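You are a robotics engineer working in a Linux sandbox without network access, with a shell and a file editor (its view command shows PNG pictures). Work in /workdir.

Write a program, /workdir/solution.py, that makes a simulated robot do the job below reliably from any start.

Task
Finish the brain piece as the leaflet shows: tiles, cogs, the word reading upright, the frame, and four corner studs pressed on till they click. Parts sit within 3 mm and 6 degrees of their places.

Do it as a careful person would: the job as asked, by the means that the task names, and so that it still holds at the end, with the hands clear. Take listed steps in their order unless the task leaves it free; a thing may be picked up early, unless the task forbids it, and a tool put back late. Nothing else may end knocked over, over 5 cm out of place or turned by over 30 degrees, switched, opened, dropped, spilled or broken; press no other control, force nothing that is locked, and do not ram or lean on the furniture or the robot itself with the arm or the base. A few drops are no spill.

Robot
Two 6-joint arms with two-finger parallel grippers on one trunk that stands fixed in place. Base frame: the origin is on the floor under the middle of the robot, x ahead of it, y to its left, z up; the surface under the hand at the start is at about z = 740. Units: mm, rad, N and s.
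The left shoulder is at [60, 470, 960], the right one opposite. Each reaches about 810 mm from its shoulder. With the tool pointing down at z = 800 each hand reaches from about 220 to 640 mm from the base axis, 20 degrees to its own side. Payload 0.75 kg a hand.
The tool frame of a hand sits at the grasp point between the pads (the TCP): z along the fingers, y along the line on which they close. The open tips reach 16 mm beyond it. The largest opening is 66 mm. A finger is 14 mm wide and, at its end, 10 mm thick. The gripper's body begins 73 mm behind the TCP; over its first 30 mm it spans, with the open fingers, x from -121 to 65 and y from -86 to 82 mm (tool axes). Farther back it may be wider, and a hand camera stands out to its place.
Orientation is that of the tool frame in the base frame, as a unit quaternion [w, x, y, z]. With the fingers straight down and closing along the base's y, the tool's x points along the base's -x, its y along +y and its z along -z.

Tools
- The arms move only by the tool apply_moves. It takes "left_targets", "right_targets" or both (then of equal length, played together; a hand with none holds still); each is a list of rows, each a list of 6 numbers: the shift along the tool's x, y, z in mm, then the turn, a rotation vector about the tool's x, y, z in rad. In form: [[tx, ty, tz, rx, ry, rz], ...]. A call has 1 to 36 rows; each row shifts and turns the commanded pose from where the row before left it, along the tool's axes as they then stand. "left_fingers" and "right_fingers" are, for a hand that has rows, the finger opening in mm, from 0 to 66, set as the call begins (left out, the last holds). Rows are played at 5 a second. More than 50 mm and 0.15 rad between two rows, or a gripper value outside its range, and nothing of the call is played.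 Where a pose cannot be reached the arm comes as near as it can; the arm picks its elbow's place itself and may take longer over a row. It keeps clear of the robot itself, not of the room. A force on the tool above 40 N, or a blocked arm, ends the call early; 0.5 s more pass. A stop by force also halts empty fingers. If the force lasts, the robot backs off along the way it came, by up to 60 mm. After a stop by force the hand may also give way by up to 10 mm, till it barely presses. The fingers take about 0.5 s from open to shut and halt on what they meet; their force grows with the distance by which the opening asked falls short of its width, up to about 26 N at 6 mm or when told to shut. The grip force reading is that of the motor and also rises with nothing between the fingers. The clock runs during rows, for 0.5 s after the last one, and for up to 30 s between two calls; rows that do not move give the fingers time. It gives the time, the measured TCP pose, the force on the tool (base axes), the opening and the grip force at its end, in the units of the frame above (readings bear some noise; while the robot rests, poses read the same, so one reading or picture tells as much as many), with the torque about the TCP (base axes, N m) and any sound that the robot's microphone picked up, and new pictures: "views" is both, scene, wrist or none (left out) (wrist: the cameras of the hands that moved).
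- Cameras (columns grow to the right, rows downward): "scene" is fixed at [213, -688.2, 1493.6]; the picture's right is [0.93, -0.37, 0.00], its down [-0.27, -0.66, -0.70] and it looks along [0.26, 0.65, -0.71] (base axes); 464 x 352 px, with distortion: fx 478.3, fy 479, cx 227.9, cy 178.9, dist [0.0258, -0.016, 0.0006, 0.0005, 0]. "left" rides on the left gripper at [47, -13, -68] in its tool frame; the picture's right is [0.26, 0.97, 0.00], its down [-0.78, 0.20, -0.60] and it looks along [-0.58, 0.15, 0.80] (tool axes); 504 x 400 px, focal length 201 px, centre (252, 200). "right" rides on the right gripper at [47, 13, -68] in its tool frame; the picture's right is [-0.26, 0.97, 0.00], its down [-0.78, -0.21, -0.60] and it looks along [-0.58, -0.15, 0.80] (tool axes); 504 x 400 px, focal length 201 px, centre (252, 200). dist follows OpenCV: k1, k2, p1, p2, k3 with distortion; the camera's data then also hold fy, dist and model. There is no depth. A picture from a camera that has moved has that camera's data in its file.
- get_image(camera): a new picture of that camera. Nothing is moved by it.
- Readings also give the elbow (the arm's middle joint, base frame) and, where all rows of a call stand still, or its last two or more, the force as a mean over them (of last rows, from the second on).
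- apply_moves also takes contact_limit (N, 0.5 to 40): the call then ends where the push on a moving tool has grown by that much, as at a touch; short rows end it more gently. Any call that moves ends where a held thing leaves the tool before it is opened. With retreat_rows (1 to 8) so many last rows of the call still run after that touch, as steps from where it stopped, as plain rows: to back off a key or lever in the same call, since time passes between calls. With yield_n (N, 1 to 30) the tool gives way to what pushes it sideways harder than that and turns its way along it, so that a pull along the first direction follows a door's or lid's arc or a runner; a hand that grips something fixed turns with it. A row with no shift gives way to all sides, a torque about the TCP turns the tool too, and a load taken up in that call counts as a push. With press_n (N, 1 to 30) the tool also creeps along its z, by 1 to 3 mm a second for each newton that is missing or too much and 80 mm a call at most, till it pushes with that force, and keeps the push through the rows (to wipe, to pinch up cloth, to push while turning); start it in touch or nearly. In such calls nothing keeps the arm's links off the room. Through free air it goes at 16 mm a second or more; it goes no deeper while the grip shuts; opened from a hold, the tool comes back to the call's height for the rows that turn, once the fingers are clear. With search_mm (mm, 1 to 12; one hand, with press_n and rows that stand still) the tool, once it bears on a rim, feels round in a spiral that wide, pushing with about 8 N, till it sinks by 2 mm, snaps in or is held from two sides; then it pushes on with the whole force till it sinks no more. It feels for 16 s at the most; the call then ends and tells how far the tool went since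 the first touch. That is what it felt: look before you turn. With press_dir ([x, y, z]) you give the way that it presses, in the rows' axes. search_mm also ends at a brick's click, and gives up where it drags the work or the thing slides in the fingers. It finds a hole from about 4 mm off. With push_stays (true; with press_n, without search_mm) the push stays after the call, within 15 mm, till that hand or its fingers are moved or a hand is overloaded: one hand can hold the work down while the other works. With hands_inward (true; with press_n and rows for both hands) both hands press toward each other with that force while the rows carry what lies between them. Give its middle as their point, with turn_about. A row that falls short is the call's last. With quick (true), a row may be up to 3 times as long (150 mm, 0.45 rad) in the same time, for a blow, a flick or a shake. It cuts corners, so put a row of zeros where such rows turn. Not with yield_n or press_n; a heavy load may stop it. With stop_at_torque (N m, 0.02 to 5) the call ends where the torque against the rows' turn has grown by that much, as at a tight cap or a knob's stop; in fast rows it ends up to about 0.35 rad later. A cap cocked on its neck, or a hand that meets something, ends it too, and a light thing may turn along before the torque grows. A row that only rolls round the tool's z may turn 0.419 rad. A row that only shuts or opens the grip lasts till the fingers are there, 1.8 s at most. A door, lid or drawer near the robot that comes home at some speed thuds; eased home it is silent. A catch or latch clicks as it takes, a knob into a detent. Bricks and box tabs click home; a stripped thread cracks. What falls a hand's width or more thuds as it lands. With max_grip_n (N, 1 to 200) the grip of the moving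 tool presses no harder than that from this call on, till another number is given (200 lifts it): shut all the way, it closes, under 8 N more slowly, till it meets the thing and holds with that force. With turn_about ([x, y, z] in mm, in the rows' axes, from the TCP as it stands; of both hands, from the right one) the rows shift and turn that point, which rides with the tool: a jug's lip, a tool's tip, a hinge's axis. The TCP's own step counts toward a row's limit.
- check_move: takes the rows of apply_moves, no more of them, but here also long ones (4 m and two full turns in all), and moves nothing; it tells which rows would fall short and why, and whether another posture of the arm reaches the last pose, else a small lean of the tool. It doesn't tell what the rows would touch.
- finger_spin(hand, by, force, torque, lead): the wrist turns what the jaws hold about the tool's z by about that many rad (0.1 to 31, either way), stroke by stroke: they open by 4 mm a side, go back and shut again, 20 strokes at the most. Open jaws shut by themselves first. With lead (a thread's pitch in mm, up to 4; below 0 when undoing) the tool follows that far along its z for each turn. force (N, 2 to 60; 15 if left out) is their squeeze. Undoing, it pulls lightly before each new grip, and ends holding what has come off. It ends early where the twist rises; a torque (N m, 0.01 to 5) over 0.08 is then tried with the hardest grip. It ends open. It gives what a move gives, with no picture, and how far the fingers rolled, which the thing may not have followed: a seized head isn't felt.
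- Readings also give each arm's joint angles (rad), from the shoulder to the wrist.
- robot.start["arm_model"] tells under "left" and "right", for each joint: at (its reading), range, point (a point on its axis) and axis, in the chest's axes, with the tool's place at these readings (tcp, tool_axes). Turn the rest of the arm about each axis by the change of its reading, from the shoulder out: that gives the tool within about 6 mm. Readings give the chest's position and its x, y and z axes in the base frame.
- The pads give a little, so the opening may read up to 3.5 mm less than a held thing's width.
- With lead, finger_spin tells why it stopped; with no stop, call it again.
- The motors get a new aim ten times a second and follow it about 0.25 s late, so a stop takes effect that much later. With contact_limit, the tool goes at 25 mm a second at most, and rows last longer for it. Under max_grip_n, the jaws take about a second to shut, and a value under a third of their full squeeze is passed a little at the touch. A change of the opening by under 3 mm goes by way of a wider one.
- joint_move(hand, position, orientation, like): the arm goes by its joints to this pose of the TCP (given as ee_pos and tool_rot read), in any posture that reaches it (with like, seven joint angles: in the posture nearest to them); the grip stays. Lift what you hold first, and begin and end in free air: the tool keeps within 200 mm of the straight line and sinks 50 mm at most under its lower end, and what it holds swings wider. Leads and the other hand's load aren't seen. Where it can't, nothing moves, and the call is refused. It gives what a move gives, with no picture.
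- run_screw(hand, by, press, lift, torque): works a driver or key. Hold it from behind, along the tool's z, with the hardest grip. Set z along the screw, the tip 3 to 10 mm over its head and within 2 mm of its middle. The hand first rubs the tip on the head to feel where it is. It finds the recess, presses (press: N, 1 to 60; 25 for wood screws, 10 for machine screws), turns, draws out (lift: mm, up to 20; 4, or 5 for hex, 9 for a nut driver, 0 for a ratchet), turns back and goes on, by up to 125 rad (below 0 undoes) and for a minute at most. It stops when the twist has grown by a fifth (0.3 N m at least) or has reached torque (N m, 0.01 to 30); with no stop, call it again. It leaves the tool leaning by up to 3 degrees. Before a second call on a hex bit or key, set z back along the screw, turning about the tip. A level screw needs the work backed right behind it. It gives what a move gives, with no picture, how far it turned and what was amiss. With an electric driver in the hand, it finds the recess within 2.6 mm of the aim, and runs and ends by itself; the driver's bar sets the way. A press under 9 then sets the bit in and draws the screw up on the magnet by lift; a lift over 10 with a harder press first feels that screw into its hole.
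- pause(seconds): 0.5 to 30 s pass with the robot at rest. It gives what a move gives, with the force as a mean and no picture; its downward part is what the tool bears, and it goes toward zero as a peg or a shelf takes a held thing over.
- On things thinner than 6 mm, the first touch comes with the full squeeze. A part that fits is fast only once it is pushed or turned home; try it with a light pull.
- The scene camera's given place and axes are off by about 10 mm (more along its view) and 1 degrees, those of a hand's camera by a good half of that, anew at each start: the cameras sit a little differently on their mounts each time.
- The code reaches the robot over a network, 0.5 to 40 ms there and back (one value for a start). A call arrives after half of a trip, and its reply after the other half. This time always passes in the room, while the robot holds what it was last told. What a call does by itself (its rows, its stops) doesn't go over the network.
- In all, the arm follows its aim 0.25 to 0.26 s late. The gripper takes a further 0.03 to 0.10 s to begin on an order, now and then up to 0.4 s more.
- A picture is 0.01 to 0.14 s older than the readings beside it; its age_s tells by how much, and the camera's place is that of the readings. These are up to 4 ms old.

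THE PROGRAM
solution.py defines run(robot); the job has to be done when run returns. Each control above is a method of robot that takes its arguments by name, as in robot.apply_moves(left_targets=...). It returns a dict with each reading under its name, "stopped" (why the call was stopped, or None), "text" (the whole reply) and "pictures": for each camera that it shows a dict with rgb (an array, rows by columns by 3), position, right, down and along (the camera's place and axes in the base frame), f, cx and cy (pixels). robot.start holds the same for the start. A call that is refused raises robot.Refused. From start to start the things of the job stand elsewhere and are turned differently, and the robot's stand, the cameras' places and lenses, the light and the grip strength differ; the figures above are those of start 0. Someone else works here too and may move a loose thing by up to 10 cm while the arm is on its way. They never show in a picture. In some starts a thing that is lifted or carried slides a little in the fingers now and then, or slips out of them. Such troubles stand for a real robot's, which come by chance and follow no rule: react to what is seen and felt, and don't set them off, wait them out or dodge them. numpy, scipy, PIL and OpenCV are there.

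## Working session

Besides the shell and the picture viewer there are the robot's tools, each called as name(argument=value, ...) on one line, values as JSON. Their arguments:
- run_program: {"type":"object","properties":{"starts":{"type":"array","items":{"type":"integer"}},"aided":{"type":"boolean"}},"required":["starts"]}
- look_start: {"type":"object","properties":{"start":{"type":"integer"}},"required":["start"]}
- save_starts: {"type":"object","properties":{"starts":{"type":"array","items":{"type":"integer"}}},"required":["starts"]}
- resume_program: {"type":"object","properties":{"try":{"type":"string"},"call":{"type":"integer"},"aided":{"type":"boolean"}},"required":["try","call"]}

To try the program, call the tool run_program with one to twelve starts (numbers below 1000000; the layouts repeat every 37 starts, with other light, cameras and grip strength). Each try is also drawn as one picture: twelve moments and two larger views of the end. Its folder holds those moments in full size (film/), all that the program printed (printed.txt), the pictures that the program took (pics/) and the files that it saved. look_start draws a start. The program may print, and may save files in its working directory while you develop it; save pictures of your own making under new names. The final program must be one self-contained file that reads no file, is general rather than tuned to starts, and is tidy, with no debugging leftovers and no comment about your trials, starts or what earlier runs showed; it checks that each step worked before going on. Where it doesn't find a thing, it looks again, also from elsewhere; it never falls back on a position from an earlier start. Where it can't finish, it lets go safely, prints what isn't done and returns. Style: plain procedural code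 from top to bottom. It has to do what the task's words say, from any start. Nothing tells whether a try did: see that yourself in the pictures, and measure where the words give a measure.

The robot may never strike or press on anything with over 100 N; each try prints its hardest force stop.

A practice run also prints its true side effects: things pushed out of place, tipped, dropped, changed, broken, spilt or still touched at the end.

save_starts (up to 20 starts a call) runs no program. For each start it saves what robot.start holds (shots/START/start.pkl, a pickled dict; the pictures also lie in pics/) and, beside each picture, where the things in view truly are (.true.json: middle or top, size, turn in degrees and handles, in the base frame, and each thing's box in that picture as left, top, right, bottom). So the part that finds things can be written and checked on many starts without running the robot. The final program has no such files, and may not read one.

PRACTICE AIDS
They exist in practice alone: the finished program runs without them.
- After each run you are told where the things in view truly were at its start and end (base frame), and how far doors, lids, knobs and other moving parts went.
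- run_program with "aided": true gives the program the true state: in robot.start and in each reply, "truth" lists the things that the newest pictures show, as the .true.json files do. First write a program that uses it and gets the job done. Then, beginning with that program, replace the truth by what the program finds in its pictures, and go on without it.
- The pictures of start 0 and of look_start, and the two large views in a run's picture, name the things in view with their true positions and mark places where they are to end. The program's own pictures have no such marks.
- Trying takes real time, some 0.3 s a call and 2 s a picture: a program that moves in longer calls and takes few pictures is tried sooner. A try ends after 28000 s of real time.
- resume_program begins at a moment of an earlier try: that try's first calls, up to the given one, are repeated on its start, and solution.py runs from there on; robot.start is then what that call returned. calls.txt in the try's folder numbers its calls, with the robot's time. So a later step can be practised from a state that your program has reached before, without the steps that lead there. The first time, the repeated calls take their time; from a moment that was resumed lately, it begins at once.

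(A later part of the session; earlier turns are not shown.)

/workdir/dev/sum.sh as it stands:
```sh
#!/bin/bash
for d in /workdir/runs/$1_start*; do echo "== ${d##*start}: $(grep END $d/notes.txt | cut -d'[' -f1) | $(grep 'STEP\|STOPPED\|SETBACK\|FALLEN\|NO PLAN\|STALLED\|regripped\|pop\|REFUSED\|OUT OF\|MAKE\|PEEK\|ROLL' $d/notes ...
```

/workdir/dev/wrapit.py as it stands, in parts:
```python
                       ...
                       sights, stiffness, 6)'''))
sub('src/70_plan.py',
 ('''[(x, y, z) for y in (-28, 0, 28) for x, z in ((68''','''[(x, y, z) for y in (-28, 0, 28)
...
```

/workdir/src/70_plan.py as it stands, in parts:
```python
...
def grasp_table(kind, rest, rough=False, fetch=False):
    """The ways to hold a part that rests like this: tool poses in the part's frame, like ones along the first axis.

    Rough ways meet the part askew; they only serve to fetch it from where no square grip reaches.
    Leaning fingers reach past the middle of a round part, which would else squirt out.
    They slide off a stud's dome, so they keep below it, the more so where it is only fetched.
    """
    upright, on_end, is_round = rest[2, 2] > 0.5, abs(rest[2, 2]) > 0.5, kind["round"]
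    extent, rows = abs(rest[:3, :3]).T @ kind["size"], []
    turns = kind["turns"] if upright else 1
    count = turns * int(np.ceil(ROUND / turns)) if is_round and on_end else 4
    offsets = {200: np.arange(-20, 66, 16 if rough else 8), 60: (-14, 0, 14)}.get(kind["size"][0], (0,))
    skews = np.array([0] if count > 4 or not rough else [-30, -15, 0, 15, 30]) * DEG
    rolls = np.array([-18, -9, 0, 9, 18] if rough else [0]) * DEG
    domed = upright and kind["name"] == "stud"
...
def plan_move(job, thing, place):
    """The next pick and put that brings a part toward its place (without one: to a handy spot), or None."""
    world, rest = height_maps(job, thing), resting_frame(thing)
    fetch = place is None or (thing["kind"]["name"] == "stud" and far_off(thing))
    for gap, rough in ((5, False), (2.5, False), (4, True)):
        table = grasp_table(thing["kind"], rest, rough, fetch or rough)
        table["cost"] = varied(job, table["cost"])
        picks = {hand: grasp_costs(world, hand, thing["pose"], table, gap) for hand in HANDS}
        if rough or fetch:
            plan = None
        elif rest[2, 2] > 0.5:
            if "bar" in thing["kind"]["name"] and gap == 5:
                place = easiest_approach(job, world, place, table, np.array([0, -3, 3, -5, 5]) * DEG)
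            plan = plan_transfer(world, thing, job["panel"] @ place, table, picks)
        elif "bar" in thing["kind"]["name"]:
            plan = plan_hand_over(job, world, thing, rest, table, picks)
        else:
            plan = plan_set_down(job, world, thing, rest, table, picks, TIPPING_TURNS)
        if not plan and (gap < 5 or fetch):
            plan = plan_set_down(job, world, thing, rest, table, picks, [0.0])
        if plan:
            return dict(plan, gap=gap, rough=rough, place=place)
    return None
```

run_program(starts=[2235,2272,2309,2223,2260,2227,2264,2252,2245,2229])

```text
start 2235: the program ran to its end; ended at 1326 s after 801 calls; force stops 0; side effects: none; picture: runs/043_start2235/film.png
truly, at the start (base frame, mm): mounted brain panel middle [502.0, 0.0, 764.0], turned -90.0 degrees; teal flower tile middle [343.0, 2.0, 748.0], turned 100.0 degrees; red flower tile middle [548.0, -190.0, 754.0], turned -91.0 degrees; large cog middle [569.0, 216.0, 750.0], turned 171.0 degrees; small cog middle [377.0, -256.0, 749.0], turned 113.0 degrees; word block middle [722.0, -323.0, 751.0], turned 26.0 degrees; teal frame bar middle [470.0, 288.0, 755.0], turned -172.0 degrees; red frame bar middle [607.0, -245.0, 755.0], turned -90.0 degrees; teal frame bar middle [524.0, 444.0, 752.0], turned 149.0 degrees; red frame bar middle [665.0, -245.0, 755.0], turned -90.0 degrees; corner stud middle [644.0, 97.0, 754.0], turned 76.0 degrees; corner stud middle [628.0, -83.0, 754.0], turned -119.0 degrees; corner stud middle [440.0, -260.0, 754.0], turned -52.0 degrees; corner stud middle [383.0, -142.0, 754.0], turned 146.0 degrees; gray project board middle [542.0, 0.0, 743.0], turned -90.0 degrees
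truly, at the end (base frame, mm): mounted brain panel middle [507.0, 5.0, 764.0], turned -90.0 degrees; teal flower tile middle [549.0, -33.0, 761.0], turned 0.0 degrees; red flower tile middle [483.0, -35.0, 761.0], turned 0.0 degrees; large cog middle [460.0, 52.0, 765.0], turned 167.0 degrees; small cog middle [503.0, 60.0, 765.0], turned -52.0 degrees; word block middle [449.0, -17.0, 758.0], turned -90.0 degrees; teal frame bar middle [507.0, 93.0, 765.0], turned 0.0 degrees; red frame bar middle [418.0, 5.0, 765.0], turned -90.0 degrees; teal frame bar middle [506.0, -84.0, 765.0], turned 0.0 degrees; red frame bar middle [594.0, 5.0, 765.0], turned -90.0 degrees; corner stud middle [419.0, 93.0, 782.0], turned 133.0 degrees; corner stud middle [595.0, 92.0, 782.0], turned 76.0 degrees; corner stud middle [594.0, -84.0, 782.0], turned -141.0 degrees; corner stud middle [418.0, -83.0, 782.0], turned 147.0 degrees; gray project board middle [542.0, 0.0, 743.0], turned -90.0 degrees

start 2272: the program ran to its end; ended at 1276 s after 765 calls; force stops 0; side effects: none; picture: runs/043_start2272/film.png
truly, at the start (base frame, mm): mounted brain panel middle [502.0, 0.0, 764.0], turned -90.0 degrees; teal flower tile middle [343.0, 2.0, 748.0], turned 100.0 degrees; red flower tile middle [548.0, -190.0, 754.0], turned -91.0 degrees; large cog middle [569.0, 216.0, 750.0], turned 171.0 degrees; small cog middle [377.0, -256.0, 749.0], turned 113.0 degrees; word block middle [722.0, -323.0, 751.0], turned 26.0 degrees; teal frame bar middle [470.0, 288.0, 755.0], turned -172.0 degrees; red frame bar middle [607.0, -245.0, 755.0], turned -90.0 degrees; teal frame bar middle [524.0, 444.0, 752.0], turned 149.0 degrees; red frame bar middle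 [665.0, -245.0, 755.0], turned -90.0 degrees; corner stud middle [644.0, 97.0, 754.0], turned 76.0 degrees; corner stud middle [628.0, -83.0, 754.0], turned -119.0 degrees; corner stud middle [440.0, -260.0, 754.0], turned -52.0 degrees; corner stud middle [383.0, -142.0, 754.0], turned 146.0 degrees; red t-shirt middle [512.0, -750.0, 742.0]; gray project board middle [542.0, 0.0, 743.0], turned -90.0 degrees
truly, at the end (base frame, mm): mounted brain panel middle [506.0, 1.0, 764.0], turned -89.0 degrees; teal flower tile middle [549.0, -37.0, 761.0], turned 1.0 degrees; red flower tile middle [483.0, -40.0, 761.0], turned 1.0 degrees; large cog middle [458.0, 47.0, 765.0], turned 168.0 degrees; small cog middle [501.0, 56.0, 765.0], turned -10.0 degrees; word block middle [449.0, -22.0, 758.0], turned -89.0 degrees; teal frame bar middle [505.0, 89.0, 765.0], turned 1.0 degrees; red frame bar middle [417.0, 0.0, 765.0], turned -89.0 degrees; teal frame bar middle [506.0, -87.0, 765.0], turned 1.0 degrees; red frame bar middle [593.0, 2.0, 765.0], turned -89.0 degrees; corner stud middle [417.0, 88.0, 782.0], turned -178.0 degrees; corner stud middle [419.0, -88.0, 782.0], turned 153.0 degrees; corner stud middle [595.0, -86.0, 782.0], turned 143.0 degrees; corner stud middle [593.0, 90.0, 782.0], turned 177.0 degrees; red t-shirt middle [512.0, -750.0, 742.0]; gray project board middle [542.0, 0.0, 743.0], turned -90.0 degrees

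start 2309: the program ran to its end; ended at 1284 s after 770 calls; force stops 0; side effects: none; picture: runs/043_start2309/film.png
truly, at the start (base frame, mm): mounted brain panel middle [502.0, 0.0, 764.0], turned -90.0 degrees; teal flower tile middle [343.0, 2.0, 748.0], turned 100.0 degrees; red flower tile middle [548.0, -190.0, 754.0], turned -91.0 degrees; large cog middle [569.0, 216.0, 750.0], turned 171.0 degrees; small cog middle [377.0, -256.0, 749.0], turned 113.0 degrees; word block middle [722.0, -323.0, 751.0], turned 26.0 degrees; teal frame bar middle [470.0, 288.0, 755.0], turned -172.0 degrees; red frame bar middle [607.0, -245.0, 755.0], turned -90.0 degrees; teal frame bar middle [524.0, 444.0, 752.0], turned 149.0 degrees; red frame bar middle [665.0, -245.0, 755.0], turned -90.0 degrees; corner stud middle [644.0, 97.0, 754.0], turned 76.0 degrees; corner stud middle [628.0, -83.0, 754.0], turned -119.0 degrees; corner stud middle [440.0, -260.0, 754.0], turned -52.0 degrees; corner stud middle [383.0, -142.0, 754.0], turned 146.0 degrees; gray project board middle [542.0, 0.0, 743.0], turned -90.0 degrees; red t-shirt middle [512.0, -750.0, 742.0]
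truly, at the end (base frame, mm): mounted brain panel middle [512.0, -2.0, 764.0], turned -90.0 degrees; teal flower tile middle [554.0, -39.0, 761.0], turned 0.0 degrees; red flower tile middle [488.0, -42.0, 761.0], turned 0.0 degrees; large cog middle [465.0, 45.0, 765.0], turned 167.0 degrees; small cog middle [508.0, 54.0, 765.0], turned -10.0 degrees; word block middle [454.0, -23.0, 758.0], turned -90.0 degrees; teal frame bar middle [512.0, 86.0, 765.0], turned 0.0 degrees; red frame bar middle [423.0, -2.0, 765.0], turned -90.0 degrees; teal frame bar middle [511.0, -90.0, 765.0], turned 0.0 degrees; red frame bar middle [600.0, -2.0, 765.0], turned -90.0 degrees; corner stud middle [424.0, 87.0, 782.0], turned 168.0 degrees; corner stud middle [424.0, -89.0, 782.0], turned -155.0 degrees; corner stud middle [600.0, -90.0, 782.0], turned -134.0 degrees; corner stud middle [600.0, 86.0, 782.0], turned 177.0 degrees; gray project board middle [542.0, 0.0, 743.0], turned -90.0 degrees; red t-shirt middle [512.0, -750.0, 742.0]

start 2223: the program ran to its end; ended at 1278 s after 792 calls; force stops 0; side effects: none; picture: runs/043_start2223/film.png
truly, at the start (base frame, mm): mounted brain panel middle [462.0, -8.0, 764.0], turned 164.0 degrees; red flower tile middle [549.0, -205.0, 754.0], turned 6.0 degrees; large cog middle [363.0, 227.0, 750.0], turned 142.0 degrees; small cog middle [392.0, -171.0, 750.0], turned 123.0 degrees; word block middle [721.0, -243.0, 747.0], turned 132.0 degrees; teal frame bar middle [535.0, 305.0, 755.0], turned -174.0 degrees; red frame bar middle [419.0, -254.0, 755.0], turned -10.0 degrees; teal frame bar middle [477.0, 376.0, 755.0], turned -169.0 degrees; red frame bar middle [615.0, -195.0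, 755.0], turned -90.0 degrees; corner stud middle [626.0, 224.0, 754.0], turned 75.0 degrees; corner stud middle [298.0, 69.0, 748.0], turned 45.0 degrees; corner stud middle [622.0, -57.0, 754.0], turned 127.0 degrees; gray project board middle [492.0, 50.0, 743.0], turned -90.0 degrees
truly, at the end (base frame, mm): mounted brain panel middle [464.0, -13.0, 764.0], turned 164.0 degrees; teal flower tile middle [416.0, -44.0, 761.0], turned 164.0 degrees; red flower tile middle [431.0, 21.0, 761.0], turned 74.0 degrees; large cog middle [522.0, 19.0, 765.0], turned 113.0 degrees; small cog middle [518.0, -24.0, 765.0], turned 122.0 degrees; word block middle [459.0, 48.0, 758.0], turned 164.0 degrees; teal frame bar middle [548.0, -37.0, 765.0], turned 74.0 degrees; red frame bar middle [439.0, -98.0, 765.0], turned -16.0 degrees; teal frame bar middle [379.0, 11.0, 765.0], turned 74.0 degrees; red frame bar middle [488.0, 72.0, 765.0], turned -16.0 degrees; corner stud middle [404.0, 96.0, 782.0], turned 74.0 degrees; corner stud middle [355.0, -74.0, 782.0], turned 100.0 degrees; corner stud middle [525.0, -122.0, 782.0], turned 30.0 degrees; corner stud middle [573.0, 47.0, 782.0], turned 54.0 degrees; gray project board middle [492.0, 50.0, 743.0], turned -90.0 degrees

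start 2260: the program ran to its end; ended at 1181 s after 721 calls; force stops 0; side effects: none; picture: runs/043_start2260/film.png
truly, at the start (base frame, mm): mounted brain panel middle [462.0, -8.0, 764.0], turned 164.0 degrees; teal flower tile middle [474.0, 437.0, 754.0], turned 146.0 degrees; red flower tile middle [549.0, -205.0, 754.0], turned 6.0 degrees; large cog middle [363.0, 227.0, 750.0], turned 142.0 degrees; small cog middle [392.0, -171.0, 750.0], turned 123.0 degrees; word block middle [721.0, -243.0, 747.0], turned 132.0 degrees; teal frame bar middle [535.0, 305.0, 755.0], turned -174.0 degrees; red frame bar middle [419.0, -254.0, 755.0], turned -10.0 degrees; teal frame bar middle [477.0, 376.0, 755.0], turned -169.0 degrees; red frame bar middle [615.0, -195.0, 755.0], turned -90.0 degrees; corner stud middle [626.0, 224.0, 754.0], turned 75.0 degrees; corner stud middle [541.0, 483.0, 749.0], turned -165.0 degrees; corner stud middle [298.0, 69.0, 748.0], turned 45.0 degrees; corner stud middle [622.0, -57.0, 754.0], turned 127.0 degrees; red t-shirt middle [462.0, -700.0, 742.0]; gray project board middle [492.0, 50.0, 743.0], turned -90.0 degrees
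truly, at the end (base frame, mm): mounted brain panel middle [462.0, -8.0, 764.0], turned 165.0 degrees; teal flower tile middle [415.0, -41.0, 761.0], turned 166.0 degrees; red flower tile middle [429.0, 24.0, 761.0], turned 75.0 degrees; large cog middle [520.0, 25.0, 765.0], turned 110.0 degrees; small cog middle [516.0, -18.0, 765.0], turned 124.0 degrees; word block middle [456.0, 53.0, 758.0], turned 165.0 degrees; teal frame bar middle [547.0, -31.0, 765.0], turned 75.0 degrees; red frame bar middle [440.0, -94.0, 765.0], turned -15.0 degrees; teal frame bar middle [377.0, 14.0, 765.0], turned 75.0 degrees; red frame bar middle [484.0, 77.0, 765.0], turned -15.0 degrees; corner stud middle [569.0, 54.0, 782.0], turned 55.0 degrees; corner stud middle [355.0, -71.0, 782.0], turned 100.0 degrees; corner stud middle [399.0, 99.0, 782.0], turned 63.0 degrees; corner stud middle [525.0, -116.0, 782.0], turned -82.0 degrees; red t-shirt middle [462.0, -700.0, 742.0]; gray project board middle [492.0, 50.0, 743.0], turned -90.0 degrees

start 2227: the program ran to its end; ended at 1030 s after 636 calls; force stops 0; side effects: none; picture: runs/043_start2227/film.png
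truly, at the start (base frame, mm): mounted brain panel middle [459.0, -57.0, 764.0], turned 77.0 degrees; teal flower tile middle [302.0, 80.0, 748.0], turned 58.0 degrees; red flower tile middle [297.0, -257.0, 748.0], turned 113.0 degrees; large cog middle [574.0, 109.0, 750.0], turned 153.0 degrees; small cog middle [345.0, -309.0, 750.0], turned 103.0 degrees; word block middle [608.0, -82.0, 753.0], turned 81.0 degrees; teal frame bar middle [401.0, 360.0, 749.0], turned 1.0 degrees; red frame bar middle [557.0, -295.0, 755.0], turned -90.0 degrees; teal frame bar middle [414.0, 252.0, 755.0], turned -14.0 degrees; red frame bar middle [615.0, -295.0, 755.0], turned -90.0 degrees; corner stud middle [381.0, 90.0, 754.0], turned 29.0 degrees; corner stud middle [612.0, -21.0, 754.0], turned 66.0 degrees; corner stud middle [417.0, -306.0, 754.0], turned 88.0 degrees; corner stud middle [373.0, -228.0, 754.0], turned -124.0 degrees; gray project board middle [492.0, -50.0, 743.0], turned -90.0 degrees
truly, at the end (base frame, mm): mounted brain panel middle [463.0, -61.0, 764.0], turned 76.0 degrees; teal flower tile middle [431.0, -15.0, 761.0], turned 76.0 degrees; red flower tile middle [495.0, -28.0, 761.0], turned -14.0 degrees; large cog middle [497.0, -118.0, 765.0], turned 77.0 degrees; small cog middle [453.0, -115.0, 765.0], turned 114.0 degrees; word block middle [524.0, -54.0, 758.0], turned 76.0 degrees; teal frame bar middle [484.0, 25.0, 765.0], turned -14.0 degrees; red frame bar middle [548.0, -83.0, 765.0], turned -104.0 degrees; teal frame bar middle [441.0, -147.0, 765.0], turned 166.0 degrees; red frame bar middle [377.0, -40.0, 765.0], turned -104.0 degrees; corner stud middle [398.0, 45.0, 782.0], turned -2.0 degrees; corner stud middle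 [569.0, 3.0, 782.0], turned 82.0 degrees; corner stud middle [356.0, -126.0, 782.0], turned 134.0 degrees; corner stud middle [527.0, -168.0, 782.0], turned -138.0 degrees; gray project board middle [492.0, -50.0, 743.0], turned -90.0 degrees

start 2264: the program ran to its end; ended at 1079 s after 674 calls; force stops 0; side effects: none; picture: runs/043_start2264/film.png
truly, at the start (base frame, mm): mounted brain panel middle [459.0, -57.0, 764.0], turned 77.0 degrees; teal flower tile middle [302.0, 80.0, 748.0], turned 58.0 degrees; red flower tile middle [297.0, -257.0, 748.0], turned 113.0 degrees; large cog middle [574.0, 109.0, 750.0], turned 153.0 degrees; small cog middle [345.0, -309.0, 750.0], turned 103.0 degrees; word block middle [608.0, -82.0, 753.0], turned 81.0 degrees; teal frame bar middle [401.0, 360.0, 749.0], turned 1.0 degrees; red frame bar middle [557.0, -295.0, 755.0], turned -90.0 degrees; teal frame bar middle [414.0, 252.0, 755.0], turned -14.0 degrees; red frame bar middle [615.0, -295.0, 755.0], turned -90.0 degrees; corner stud middle [381.0, 90.0, 754.0], turned 29.0 degrees; corner stud middle [612.0, -21.0, 754.0], turned 66.0 degrees; corner stud middle [417.0, -306.0, 754.0], turned 88.0 degrees; corner stud middle [373.0, -228.0, 754.0], turned -124.0 degrees; gray project board middle [492.0, -50.0, 743.0], turned -90.0 degrees
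truly, at the end (base frame, mm): mounted brain panel middle [456.0, -57.0, 764.0], turned 77.0 degrees; teal flower tile middle [423.0, -11.0, 761.0], turned 76.0 degrees; red flower tile middle [488.0, -22.0, 761.0], turned -13.0 degrees; large cog middle [491.0, -113.0, 765.0], turned 102.0 degrees; small cog middle [447.0, -112.0, 765.0], turned 117.0 degrees; word block middle [518.0, -49.0, 758.0], turned 76.0 degrees; teal frame bar middle [476.0, 29.0, 765.0], turned -13.0 degrees; red frame bar middle [542.0, -78.0, 765.0], turned -104.0 degrees; teal frame bar middle [435.0, -143.0, 765.0], turned 167.0 degrees; red frame bar middle [371.0, -36.0, 765.0], turned -103.0 degrees; corner stud middle [562.0, 8.0, 782.0], turned 118.0 degrees; corner stud middle [521.0, -163.0, 782.0], turned -68.0 degrees; corner stud middle [391.0, 49.0, 782.0], turned 119.0 degrees; corner stud middle [350.0, -122.0, 782.0], turned -93.0 degrees; gray project board middle [492.0, -50.0, 743.0], turned -90.0 degrees

start 2252: the program ran to its end; ended at 1090 s after 679 calls; force stops 0; side effects: none; picture: runs/043_start2252/film.png
truly, at the start (base frame, mm): mounted brain panel middle [452.0, -50.0, 764.0], turned -90.0 degrees; teal flower tile middle [369.0, 156.0, 754.0], turned 21.0 degrees; red flower tile middle [568.0, -209.0, 754.0], turned 154.0 degrees; large cog middle [474.0, 211.0, 750.0], turned -174.0 degrees; small cog middle [294.0, -128.0, 744.0], turned 44.0 degrees; word block middle [651.0, 200.0, 753.0], turned 24.0 degrees; teal frame bar middle [345.0, 281.0, 755.0], turned 64.0 degrees; red frame bar middle [529.0, -354.0, 755.0], turned 115.0 degrees; teal frame bar middle [549.0, 335.0, 755.0], turned 166.0 degrees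; red frame bar middle [609.0, -355.0, 755.0], turned 91.0 degrees; corner stud middle [634.0, 61.0, 754.0], turned -153.0 degrees; corner stud middle [558.0, 140.0, 754.0], turned 80.0 degrees; corner stud middle [436.0, -287.0, 754.0], turned 163.0 degrees; corner stud middle [318.0, -212.0, 748.0], turned -23.0 degrees; gray project board middle [492.0, -50.0, 743.0], turned -90.0 degrees
truly, at the end (base frame, mm): mounted brain panel middle [459.0, -46.0, 764.0], turned -89.0 degrees; teal flower tile middle [502.0, -83.0, 761.0], turned 1.0 degrees; red flower tile middle [436.0, -87.0, 761.0], turned -179.0 degrees; large cog middle [411.0, 0.0, 765.0], turned -166.0 degrees; small cog middle [454.0, 9.0, 765.0], turned 31.0 degrees; word block middle [402.0, -68.0, 758.0], turned -89.0 degrees; teal frame bar middle [458.0, 42.0, 765.0], turned 1.0 degrees; red frame bar middle [370.0, -47.0, 765.0], turned -89.0 degrees; teal frame bar middle [460.0, -135.0, 765.0], turned 1.0 degrees; red frame bar middle [547.0, -45.0, 765.0], turned 91.0 degrees; corner stud middle [546.0, 42.0, 782.0], turned -47.0 degrees; corner stud middle [370.0, 41.0, 782.0], turned 51.0 degrees; corner stud middle [548.0, -133.0, 782.0], turned 165.0 degrees; corner stud middle [372.0, -135.0, 782.0], turned 24.0 degrees; gray project board middle [492.0, -50.0, 743.0], turned -90.0 degrees

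start 2245: the program ran to its end; ended at 1139 s after 687 calls; force stops 0; side effects: none; picture: runs/043_start2245/film.png
truly, at the start (base frame, mm): mounted brain panel middle [452.0, -50.0, 764.0], turned -90.0 degrees; teal flower tile middle [300.0, 12.0, 748.0], turned -85.0 degrees; red flower tile middle [434.0, -218.0, 754.0], turned -7.0 degrees; large cog middle [435.0, 91.0, 750.0], turned -92.0 degrees; small cog middle [735.0, -311.0, 744.0], turned -90.0 degrees; word block middle [418.0, -321.0, 753.0], turned 22.0 degrees; teal frame bar middle [521.0, 186.0, 755.0], turned -3.0 degrees; red frame bar middle [529.0, -376.0, 755.0], turned -100.0 degrees; teal frame bar middle [563.0, 262.0, 755.0], turned -3.0 degrees; red frame bar middle [615.0, -295.0, 755.0], turned -90.0 degrees; corner stud middle [614.0, 397.0, 748.0], turned -123.0 degrees; corner stud middle [631.0, 75.0, 754.0], turned 17.0 degrees; corner stud middle [631.0, -168.0, 754.0], turned 72.0 degrees; corner stud middle [593.0, -150.0, 754.0], turned -101.0 degrees; gray project board middle [492.0, -50.0, 743.0], turned -90.0 degrees
truly, at the end (base frame, mm): mounted brain panel middle [459.0, -51.0, 764.0], turned -90.0 degrees; teal flower tile middle [503.0, -88.0, 761.0], turned -180.0 degrees; red flower tile middle [437.0, -92.0, 761.0], turned 90.0 degrees; large cog middle [412.0, -5.0, 765.0], turned -64.0 degrees; small cog middle [455.0, 4.0, 765.0], turned -50.0 degrees; word block middle [402.0, -73.0, 758.0], turned -90.0 degrees; teal frame bar middle [459.0, 37.0, 765.0], turned -180.0 degrees; red frame bar middle [548.0, -50.0, 765.0], turned -90.0 degrees; teal frame bar middle [460.0, -140.0, 765.0], turned -180.0 degrees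; red frame bar middle [371.0, -52.0, 765.0], turned -90.0 degrees; corner stud middle [548.0, -139.0, 782.0], turned 148.0 degrees; corner stud middle [371.0, 36.0, 782.0], turned 122.0 degrees; corner stud middle [372.0, -140.0, 782.0], turned 87.0 degrees; corner stud middle [547.0, 37.0, 782.0], turned -70.0 degrees; gray project board middle [492.0, -50.0, 743.0], turned -90.0 degrees
truly, parts that move: door lever turns from 0 (shut) to 40 (open) degrees: -0 at the start, -0 to -0 on the way, -0 at the end

start 2229: the program ran to its end; ended at 1104 s after 659 calls; force stops 0; side effects: none; picture: runs/043_start2229/film.png
truly, at the start (base frame, mm): mounted brain panel middle [452.0, 0.0, 764.0], turned -90.0 degrees; teal flower tile middle [461.0, 447.0, 748.0], turned 133.0 degrees; red flower tile middle [340.0, -131.0, 754.0], turned -87.0 degrees; large cog middle [535.0, 144.0, 750.0], turned -155.0 degrees; small cog middle [397.0, -180.0, 750.0], turned -94.0 degrees; word block middle [307.0, 107.0, 748.0], turned -99.0 degrees; teal frame bar middle [489.0, 280.0, 755.0], turned 176.0 degrees; red frame bar middle [529.0, -286.0, 755.0], turned -90.0 degrees; teal frame bar middle [443.0, 369.0, 755.0], turned -168.0 degrees; red frame bar middle [615.0, -245.0, 755.0], turned -90.0 degrees; corner stud middle [605.0, 110.0, 754.0], turned 19.0 degrees; corner stud middle [312.0, 171.0, 748.0], turned 81.0 degrees; corner stud middle [356.0, -303.0, 754.0], turned 38.0 degrees; corner stud middle [295.0, -218.0, 748.0], turned -144.0 degrees; gray project board middle [492.0, 0.0, 743.0], turned -90.0 degrees
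truly, at the end (base frame, mm): mounted brain panel middle [457.0, -3.0, 764.0], turned -91.0 degrees; teal flower tile middle [499.0, -41.0, 761.0], turned -91.0 degrees; red flower tile middle [433.0, -43.0, 761.0], turned -91.0 degrees; large cog middle [411.0, 45.0, 765.0], turned -142.0 degrees; small cog middle [454.0, 52.0, 765.0], turned -49.0 degrees; word block middle [399.0, -24.0, 758.0], turned -90.0 degrees; teal frame bar middle [458.0, 85.0, 765.0], turned 0.0 degrees; red frame bar middle [369.0, -2.0, 765.0], turned -91.0 degrees; teal frame bar middle [455.0, -91.0, 765.0], turned -1.0 degrees; red frame bar middle [545.0, -3.0, 765.0], turned -91.0 degrees; corner stud middle [546.0, 84.0, 782.0], turned 4.0 degrees; corner stud middle [370.0, 86.0, 782.0], turned 51.0 degrees; corner stud middle [544.0, -92.0, 782.0], turned 68.0 degrees; corner stud middle [368.0, -90.0, 782.0], turned -147.0 degrees; gray project board middle [492.0, 0.0, 743.0], turned -90.0 degrees
```

```bash
cd /workdir; dev/sum.sh 043; for d in runs/043_*; do echo "== $d"; awk '/STEP 9/{f=1} f&&/SURVEY/' $d/notes.txt | cut -c1-230; done; python3 dev/picks.py 43 | cut -c1-130
```

```text
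== 2223: 792|1278|1643 END 13  | [4]243:S1; 
== 2227: 636|1030|1362 END 13  | [5]254:STALLED; 
== 2229: 659|1104|1434 END 13  | [4]195:S1; 
== 2235: 801|1326|1717 END 13  | [8]418:S1; 457:STALLED; [9]562:OUT OF REACH True; 570:S1; 
== 2245: 687|1139|1446 END 13  | [2]93:S1; 95:S2; 
== 2252: 679|1090|1431 END 13  | 
== 2260: 721|1181|1527 END 13  | [4]210:MAKE ROOM True; 
== 2264: 674|1079|1438 END 13  | [4]205:MAKE ROOM True; [8]402:STALLED; 
== 2272: 765|1276|1608 END 13  | [4]238:MAKE ROOM True; 264:MAKE ROOM True; [8]471:S1; 
== 2309: 770|1284|1656 END 13  | [4]231:MAKE ROOM True; 257:MAKE ROOM True; [8]463:S1; [9]604:STALLED; 606:regripped [ 0.11 -0.; 
== runs/043_start2223
528|826|1103 SURVEY [470.3   -3.49] 165.0354105768562 [('stud', '0.93', 536, 496), ('stud', '0.88', 628, -44), ('stud', '0.86', 628, 238), ('stud', '0.86', 304, 74)]
670|1066|1381 SURVEY [470.16  -3.48] 165.06321385744562 [('stud', '0.91', 536, 496), ('stud', '0.85', 626, 238)]
728|1176|1508 SURVEY [470.03  -3.2 ] 165.06232885016567 [('stud', '0.91', 536, 496)]
== runs/043_start2227
439|684|921 SURVEY [459.37 -63.66] 75.53485481850973 [('stud', '0.94', 610, -26), ('stud', '0.91', 380, 88), ('stud', '0.91', 368, -228), ('stud', '0.90', 412, -308)]
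523|824|1117 SURVEY [459.18 -63.72] 75.45811933835303 [('stud', '0.94', 610, -26), ('stud', '0.91', 380, 88)]
600|972|1296 SURVEY [459.21 -63.49] 75.47711662785102 [('stud', '0.93', 380, 88)]
== runs/043_start2229
476|782|1054 SURVEY [458.36   3.9 ] -89.67860943059017 [('stud', '0.94', 606, 118), ('stud', '0.90', 362, -298), ('stud', '0.89', 300, -214), ('stud', '0.89', 310, 176)]
565|933|1234 SURVEY [458.25   4.35] -89.76363473087915 [('stud', '0.91', 362, -298), ('stud', '0.87', 300, -214)]
621|1045|1358 SURVEY [457.91   4.22] -89.68949266346061 [('stud', '0.90', 362, -298)]
== runs/043_start2235
525|853|1146 SURVEY [508.94   9.62] -89.78236945422206 [('stud', '0.96', 646, 102), ('stud', '0.94', 386, -138), ('stud', '0.92', 444, -254), ('stud', '0.78', 632, -76)]
706|1152|1500 SURVEY [508.65   9.73] -89.80144979902565 [('stud', '0.93', 444, -256), ('stud', '0.92', 386, -138)]
764|1265|1634 SURVEY [508.59   9.59] -89.83559534437582 [('stud', '0.92', 444, -254)]
== runs/043_start2245
448|729|966 SURVEY [461.75 -50.27] -89.67402007716072 [('stud', '0.97', 596, -148), ('stud', '0.93', 634, -166), ('stud', '0.91', 632, 76), ('stud', '0.88', 610, 396)]
564|926|1207 SURVEY [461.35 -50.27] -89.681000741028 [('stud', '0.94', 634, -166), ('stud', '0.91', 612, 396)]
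622|1042|1332 SURVEY [461.08 -50.31] -89.67332895049655 [('stud', '0.87', 610, 394)]
== runs/043_start2252
449|700|947 SURVEY [461.56 -43.2 ] -88.62786925624842 [('stud', '0.90', 636, 66), ('stud', '0.89', 558, 144), ('stud', '0.89', 322, -210), ('stud', '0.88', 442, -284)]
565|889|1190 SURVEY [461.6  -43.05] -88.77222513343051 [('stud', '0.92', 442, -284), ('stud', '0.89', 322, -210)]
643|1033|1361 SURVEY [461.53 -43.44] -88.67962344547773 [('stud', '0.85', 442, -284)]
== runs/043_start2260
514|813|1088 SURVEY [467.01   1.31] 166.43037764442064 [('stud', '0.93', 534, 494), ('stud', '0.92', 400, -192), ('stud', '0.89', 626, 238), ('stud', '0.83', 302, 76)]
603|968|1280 SURVEY [466.63   1.54] 166.50928632912596 [('stud', '0.93', 534, 494), ('stud', '0.86', 302, 76)]
660|1081|1410 SURVEY [466.58   1.68] 166.53434571282645 [('stud', '0.89', 534, 494)]
== runs/043_start2264
492|753|1050 SURVEY [453.14 -58.11] 75.93954124265204 [('stud', '0.95', 380, 90), ('stud', '0.95', 398, -192), ('stud', '0.94', 368, -228), ('stud', '0.90', 412, -308)]
580|902|1232 SURVEY [453.04 -58.36] 75.9184792946078 [('stud', '0.97', 380, 90), ('stud', '0.92', 410, -306)]
635|1013|1359 SURVEY [452.95 -58.2 ] 75.89509241327005 [('stud', '0.89', 412, -308)]
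== runs/043_start2272
578|930|1194 SURVEY [508.03   5.77] -88.90539099540501 [('stud', '0.92', 386, -138), ('stud', '0.91', 444, -254), ('stud', '0.89', 410, -214), ('stud', '0.88', 432, 240)]
671|1094|1387 SURVEY [507.87   5.95] -88.98588880896808 [('stud', '0.93', 412, -216), ('stud', '0.92', 444, -254)]
730|1211|1525 SURVEY [507.98   5.69] -88.96068198851212 [('stud', '0.91', 444, -254)]
== runs/043_start2309
568|926|1214 SURVEY [511.78   5.34] -89.67355710570473 [('stud', '0.95', 386, -138), ('stud', '0.95', 408, -216), ('stud', '0.95', 444, -256), ('stud', '0.89', 434, 240)]
673|1104|1434 SURVEY [513.77   3.63] -89.81181031908227 [('stud', '0.94', 408, -216), ('stud', '0.93', 444, -256)]
730|1220|1567 SURVEY [513.64   3.1 ] -89.73694643753768 [('stud', '0.91', 444, -256)]
stud 0 12 26 slip at lift 0 later 0 empty 0
stud 12 22 8 slip at lift 0 later 0 empty 0
stud 22 32 9 slip at lift 0 later 0 empty 0
stud 32 37 8 slip at lift 0 later 0 empty 0
stud 37 60 6 slip at lift 0 later 0 empty 0
small cog 0 12 2 slip at lift 0 later 0 empty 0
small cog 12 22 6 slip at lift 0 later 0 empty 0
small cog 22 32 2 slip at lift 0 later 0 empty 0
small cog 32 37 0 slip at lift 0 later 0 empty 0
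small cog 37 60 0 slip at lift 0 later 0 empty 0
40 up 1.0 w 18.0 [] [('0.88', '40'), ('0.89', '42')] [4.4 3.5] 043_start2223 545
45 up -0.0 w 17.9 [] [('0.86', '38'), ('0.68', '38')] [-4.2 -4.2] 043_start2223 741
35 up 1.0 w 17.0 [] [('0.74', '38'), ('0.78', '40')] [3.2 5.7] 043_start2227 536
35 up 1.0 w 17.6 [] [('0.74', '38'), ('0.80', '40')] [3.2 4. ] 043_start2235 536
40 up 1.0 w 17.9 [] [('0.79', '40'), ('0.81', '42')] [2.7 1.7] 043_start2245 460
35 up 1.0 w 17.3 [] [('0.82', '35'), ('0.91', '30')] [2.1 4.2] 043_start2245 517
40 up 1.0 w 17.7 [] [('0.80', '40'), ('0.88', '42')] [4.1 3. ] 043_start2252 495
45 up 1.0 w 18.0 [] [('0.89', '40'), ('0.90', '42')] [3.9 5.8] 043_start2260 220
45 up -0.0 w 17.9 [] [('0.84', '38'), ('0.73', '38')] [-6.  -0.9] 043_start2260 672
40 up 1.0 w 17.3 [] [('0.94', '40'), ('0.92', '42')] [1.3 3.1] 043_start2264 217
35 up 1.0 w 17.5 [] [('0.80', '38'), ('0.87', '40')] [3.2 1.4] 043_start2272 250
40 up 1.0 w 17.8 [] [('0.80', '31'), ('0.82', '14')] [2.3 2.8] 043_start2272 276
35 up 1.0 w 17.6 [] [('0.84', '38'), ('0.84', '40')] [1.7 5.4] 043_start2272 626
35 up 1.0 w 17.6 [] [('0.73', '36'), ('0.82', '28')] [3.1 4.3] 043_start2309 243
35 up 1.0 w 17.5 [] [('0.81', '38'), ('0.87', '40')] [1.6 2.3] 043_start2309 266
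34 up 1.0 w 17.3 [] [('0.79', '38'), ('0.82', '40')] [2.1 6.1] 043_start2309 628
```

```bash
cd /workdir && for s in 2235 2245 2272 2223 2229; do echo "=== $s"; grep -v "    lower\|  travel\|ASTRAY\|    feel" runs/043_start$s/notes.txt | grep -B9 "SETBACK" | cut -c1-175; done
```

```text
=== 2235
396|615|857   hover 0.92 n 197 l 0.50 [-0.11  0.58 -0.2 ] [-0.16 -0.22  0.05]
397|617|860   hover 0.90 n 125 l 0.50 [ 0.15  0.15 -0.09] [-0.1  -0.09  0.16]
405|623|868   closed w 22.9 of 32.8 [ 0.67  1.22 -0.53] 28.4
406|625|871   slid? 0.08 -> 0.13
406|625|871   held 0.08 n 84 w 22.9 l 0.50 [ 0.14 -0.06  0.06] [-0.47 -0.19  0.  ]
407|629|876   slid? 0.12 -> 0.13
407|629|876   held 0.12 n 84 w 22.9 l 0.50 [-0.01  0.4   0.09] [-0.26 -0.04  0.27]
418|644|901   STEEP 0.17 -> 0.21
418|644|901   inspect red bar False 0.17 [ 460.44 -281.67  755.02] tilt 0 yaw 63 False
418|644|901   SETBACK 1
--
550|896|1202   hover 0.77 n 36 l 0.50 [ 0.32  0.22 -0.36] [ 0.   -0.04 -0.03]
551|898|1204   hover 0.66 n 36 l 0.50 [ 0.84 -0.23 -0.09] [-0.01 -0.07 -0.12]
560|905|1211   closed w 18.0 of 19.0 [ 1.28  0.24 -0.57] 28.1
561|906|1214   held 0.65 n 24 w 18.0 l 0.50 [ 0.11 -0.15 -0.28] [ 0.58  0.2  -0.24]
562|910|1219   slid? 0.49 -> 0.79
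562|910|1219   held 0.79 n 30 w 18.0 l 0.50 [  1.   -15.04  -2.93] [-2.45  0.43  0.47]
562|910|1219   panel 0.92 n 82 whole 0.81 [-0.61  0.1   0.61] [ 0.04  0.01 -0.  ] [508.38   9.73]
562|910|1219   OUT OF REACH True
563|914|1225   held 0.82 n 29 w 18.0 l 0.50 [-0.07 -0.61  0.4 ] [-0.35  0.11  0.09]
570|922|1234   SETBACK 1
=== 2245
86|164|199   held 0.92 n 34 w 16.3 l 0.64 [ 0.13 -1.69 -0.05] [ 0.09  0.12 -0.2 ]
86|164|199   close 0.92 n 73 [-0.4   0.15  0.1 ]
86|164|199   left 2.6 tilt 1.0 [0.59 1.86 2.46]
90|173|210   panel 0.88 n 593 whole 0.85 [ 0.42  0.11 -0.14] [ 0.05  0.05 -0.03] [453.7 -48.8]
90|173|210   check 0.93 n 110 l 0.90 True lift 0.1 [-0.03  0.54 -0.02  0.35  0.27 -0.01] [0.92 0.92 0.92 0.93 0.49]
90|173|210 STEP 2 small cog
92|179|217   inspect small cog True 0.92 [ 736.19 -310.02  745.33] tilt 0 yaw 1 False
92|179|217   plan right final True gap 5 rough False tip 0 lean 45 45 reach 557 565 [444.59   7.32 783.62]
93|182|221   hover 0.03 n 50 l 0.50 [-0.98 -0.08 -0.4 ] [ 0.01  0.01 -0.11]
93|182|221   SETBACK 1
95|188|231   STEEP 0.21 -> -0.07
95|188|231   inspect small cog False 0.21 [ 728.93 -315.54  744.57] tilt 0 yaw 21 False
95|188|231   SETBACK 2
=== 2272
448|690|918   hover 0.93 n 197 l 0.50 [-0.64  0.65  0.08] [-0.21 -0.28 -0.05]
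449|692|920   hover 0.91 n 124 l 0.50 [0.1  0.05 0.37] [-0.08 -0.1   0.21]
458|699|928   closed w 23.2 of 32.8 [0.66 0.52 0.96] 27.3
459|700|932   slid? 0.09 -> 0.12
459|700|932   held 0.09 n 85 w 23.2 l 0.50 [-0.21 -0.1  -0.5 ] [ 0.65  0.14 -0.29]
460|705|938   slid? 0.11 -> 0.12
460|705|938   held 0.11 n 86 w 23.2 l 0.50 [ 0.01  0.22 -0.12] [ 0.85 -0.26 -0.11]
471|719|964   STEEP 0.19 -> 0.11
471|719|964   inspect red bar False 0.19 [ 467.5  -289.09  755.53] tilt 0 yaw 55 False
471|719|964   SETBACK 1
=== 2223
218|346|475   held 0.88 n 135 w 58.9 l 0.50 [0.17 0.56 0.14] [ 0.06  0.08 -0.12]
218|346|475   panel 0.87 n 187 whole 0.74 [ 0.17 -0.79  0.92] [-0.44 -0.03 -0.11] [470.7    0.08]
230|355|490   held 0.92 n 112 w 58.9 l 0.50 [-0.07  1.19  0.05] [ 0.12  0.   -0.3 ]
230|355|490   close 0.95 n 100 [-0.06  0.23  0.41]
230|355|490   left 9.0 tilt 5.4 [-0.35 -1.31  6.35]
233|359|501   held 0.94 n 100 w 58.9 l 0.50 [-0.18  2.82  0.63] [ 0.37  0.18 -1.06]
233|359|501   close 0.97 n 86 [-0.1  -0.09 -0.04]
233|359|501   left 8.0 tilt 7.2 [-0.42 -0.01  5.61]
236|367|510   held 0.87 n 133 w 58.9 l 0.50 [-0.29 -0.41 -0.29] [-0.32  0.1  -0.92]
243|374|518   SETBACK 1
=== 2229
173|304|425   hover 0.90 n 125 l 0.50 [-0.05  0.38 -0.13] [-0.01 -0.24  0.25]
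182|311|432   closed w 13.8 of 15.0 [ 1.96 -0.2   0.76] 33.1
183|313|434   held 0.88 n 124 w 13.8 l 0.50 [ 0.41 -0.26  0.17] [-0.63  0.04 -0.91]
184|318|440   held 0.87 n 126 w 13.8 l 0.50 [ 0.1   0.03 -0.1 ] [ 0.06 -0.05 -0.04]
194|332|455   LETTERS 0.06 -> 0.12, match 0.66 -> 0.22 [-14.12  -7.7   -3.47]
194|332|463   STEEP 0.66 -> 0.79
194|332|463   inspect word True 0.77 [372.55 166.16 755.5 ] tilt 74 yaw 180 False
194|332|464   plan left final False gap 5 rough False tip 0 lean 29 25 reach 513 521 [393.86 187.46 768.64]
195|346|473   hover 0.48 n 155 l 0.22 [-0.17  3.26 -2.6 ] [ 0.14  0.01 -0.32]
195|346|473   SETBACK 1
```

```bash
cd /workdir && python3 - <<'E'
def sub(path, old, new):
    s=open(path).read(); assert s.count(old)==1,(path,old,s.count(old)); open(path,'w').write(s.replace(old,new))
P='src/70_plan.py'
sub(P,'''    They slide off a stud's dome, so they keep below it, the more so where it is only fetched.
''','''    They would slide off a stud's dome, so they keep below it, and well below if the stud is only fetched.
''')
sub(P,'''    """The next pick and put that brings a part toward its place (without one: to a handy spot), or None."""
''','''    """The next pick and put that brings a part toward its place (without one: to a handy spot), or None.

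    A stud that lies far off is first fetched to a handy spot.
    """
''')
E
dev/build.sh final && cp solution.py dev/final_v4.py && cp -r src dev/src_v13 && python3 dev/lint.py solution.py; awk 'length>120{print FILENAME": "FNR}' solution.py; grep -n "note(\|snap(\|keep(\|DBG\|open(\|pickle\|truth\|checkpoint" solution.py; diff dev/final_v3.py solution.py; head -30 solution.py
```

```text
unused top: ['run']
undefined [] u
undefined [] v
undefined [] name
undefined [] corner
undefined [] x
undefined [] y
undefined [] z
dups []
1203,1204c1203,1204
<     maps = {tint: evidence * free
<             for tint, evidence in evidence_maps(job, views, BOARD_Z + 7, [job["leaflet"]]).items()}
---
>     others = [job["leaflet"]] + [(frame, model) for frame, model in built(job)[1:] if model["colour"] == GOLD]
>     maps = {tint: evidence * free for tint, evidence in evidence_maps(job, views, BOARD_Z + 7, others).items()}
1357a1358,1359
> # How far from a shoulder the hand has to lean steeply to reach the table.
> FAR_OFF = 660.0
1456c1458
< def grasp_table(kind, rest, rough=False):
---
> def grasp_table(kind, rest, rough=False, fetch=False):
1460a1463
>     They would slide off a stud's dome, so they keep below it, and well below if the stud is only fetched.
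1468a1472,1473
>     domed = upright and kind["name"] == "stud"
>     heights = (-2.5, 0, 3) if domed and fetch else (0, 3)
1472c1477,1478
<         if width > 61 or (is_round and abs(rest[2, :3] @ closing) > 0.5):
---
>         end_on = is_round and abs(rest[2, :3] @ closing) > 0.5
>         if width > 61 or (end_on and not rough):
1474c1480,1483
<         for lean, offset, higher, skew, roll in product(LEANS, offsets if width < 50 else (0,), (0, 3), skews, rolls):
---
>         for lean, offset, higher, skew, roll in product(LEANS, offsets if width < 50 else (0,), heights, skews, rolls):
>             if domed and higher > 0 and abs(lean) > 22 * DEG and not rough:
>                 continue
>             rot = rot_z(heading + skew) @ rot_x(roll) @ tool_rot(0, lean)
1479,1480c1488
<                 contact = UP * (higher / 2 - 1) - rest[2, :3] * 2.5 * is_round
<             rot = rot_z(heading + skew) @ rot_x(roll) @ tool_rot(0, lean)
---
>                 contact = UP * (higher / 2 - 1) + (3 * rot[:, 2] if end_on else -rest[2, :3] * 2.5 * is_round)
1482c1490
<             cost = (0.6 * higher + 3 * (width > 50) + (skew / 0.2) ** 2
---
>             cost = (higher * (0.6 + 4 * domed * np.sin(lean) ** 2) + 3 * (width > 50) + (skew / 0.2) ** 2
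1653a1662,1665
> def far_off(thing):
>     return min(np.linalg.norm((middle_of(thing) - shoulder(hand))[:2]) for hand in HANDS) > FAR_OFF
> 
> 
1655c1667,1670
<     """The next pick and put that brings a part toward its place (without one: to a handy spot), or None."""
---
>     """The next pick and put that brings a part toward its place (without one: to a handy spot), or None.
> 
>     A stud that lies far off is first fetched to a handy spot.
>     """
1656a1672
>     fetch = place is None or (thing["kind"]["name"] == "stud" and far_off(thing))
1658c1674
<         table = grasp_table(thing["kind"], rest, rough)
---
>         table = grasp_table(thing["kind"], rest, rough, fetch or rough)
1661c1677
<         if rough or place is None:
---
>         if rough or fetch:
1671c1687
<         if not plan and gap < 5:
---
>         if not plan and (gap < 5 or fetch):
1778c1794
<     A stud's outline is faint, and setbacks make this less choosy.
---
>     A stud's outline is faint, and setbacks make this less choosy. A part that is mostly hidden keeps its pose.
1786c1802
<     if there:
---
>     if there and fit["count"] > 20:
2167c2183
<     """Finds the panel and the loose parts anew."""
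---
>     """Finds the panel and the loose parts anew. Once the frame stands, this takes a look behind it too."""
2174a2191,2194
>     if STEPS[len(job["placed"])][0] == "stud":
>         for aside in (-65, 65):
>             behind = shift(130, aside, BOARD_Z - PANEL_Z) @ job["panel"]
>             views += look_at(job, {"kind": job["kinds"]["stud"], "pose": behind})
2186,2187c2206,2209
< def make_room(job):
<     """Moves aside those studs that would be hard to get at once the frame stands."""
---
> def hemmed_in(job, thing):
>     """Whether a stud lies so near the panel that it would be hard to get at once the frame stands."""
>     if np.abs(carry(inverse(job["panel"]), thing["pose"][:3, 3])).max() > 170:
>         return False
2188a2211,2216
>     later = not far_off(thing) and plan_move(dict(job, placed=job["placed"] + frame), thing, STEPS[-1][1])
>     return not later or later["rough"]
> 
> 
> def make_room(job):
>     """Moves aside those studs that the frame would hem in."""
2190,2193c2218,2220
<         later = plan_move(dict(job, placed=job["placed"] + frame), thing, STEPS[-1][1])
<         near = np.abs(carry(inverse(job["panel"]), thing["pose"][:3, 3])).max() < 170
<         if near and (not later or later["rough"]) and inspect(job, thing):
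<             plan = plan_move(job, thing, None)
---
>         job["setbacks"] = 0
>         while job["setbacks"] < 5 and hemmed_in(job, thing):
>             plan = inspect(job, thing) and plan_move(job, thing, None)
2196a2224
>             job["setbacks"] += 1
"""Builds the brain piece: tiles, cogs, word, frame bars and corner studs.

The hand cameras measure everything. Known shapes are fitted to the edges in their pictures; the
panel serves as the target on which each arm is calibrated. Poses are 4x4 matrices, in mm and rad.
"""
from itertools import product

import cv2
import numpy as np
from scipy.spatial import ConvexHull
from scipy.spatial.transform import Rotation

HANDS = ("left", "right")
SIDE = {"left": 1.0, "right": -1.0}
DEG = np.pi / 180
UP = np.array([0.0, 0.0, 1.0])


# ---------------------------------------------------------------- poses

def pose(rot=np.eye(3), place=(0, 0, 0)):
    out = np.eye(4)
    out[:3, :3] = rot
    out[:3, 3] = place
    return out


def inverse(frame):
    return pose(frame[:3, :3].T, -frame[:3, :3].T @ frame[:3, 3])
```

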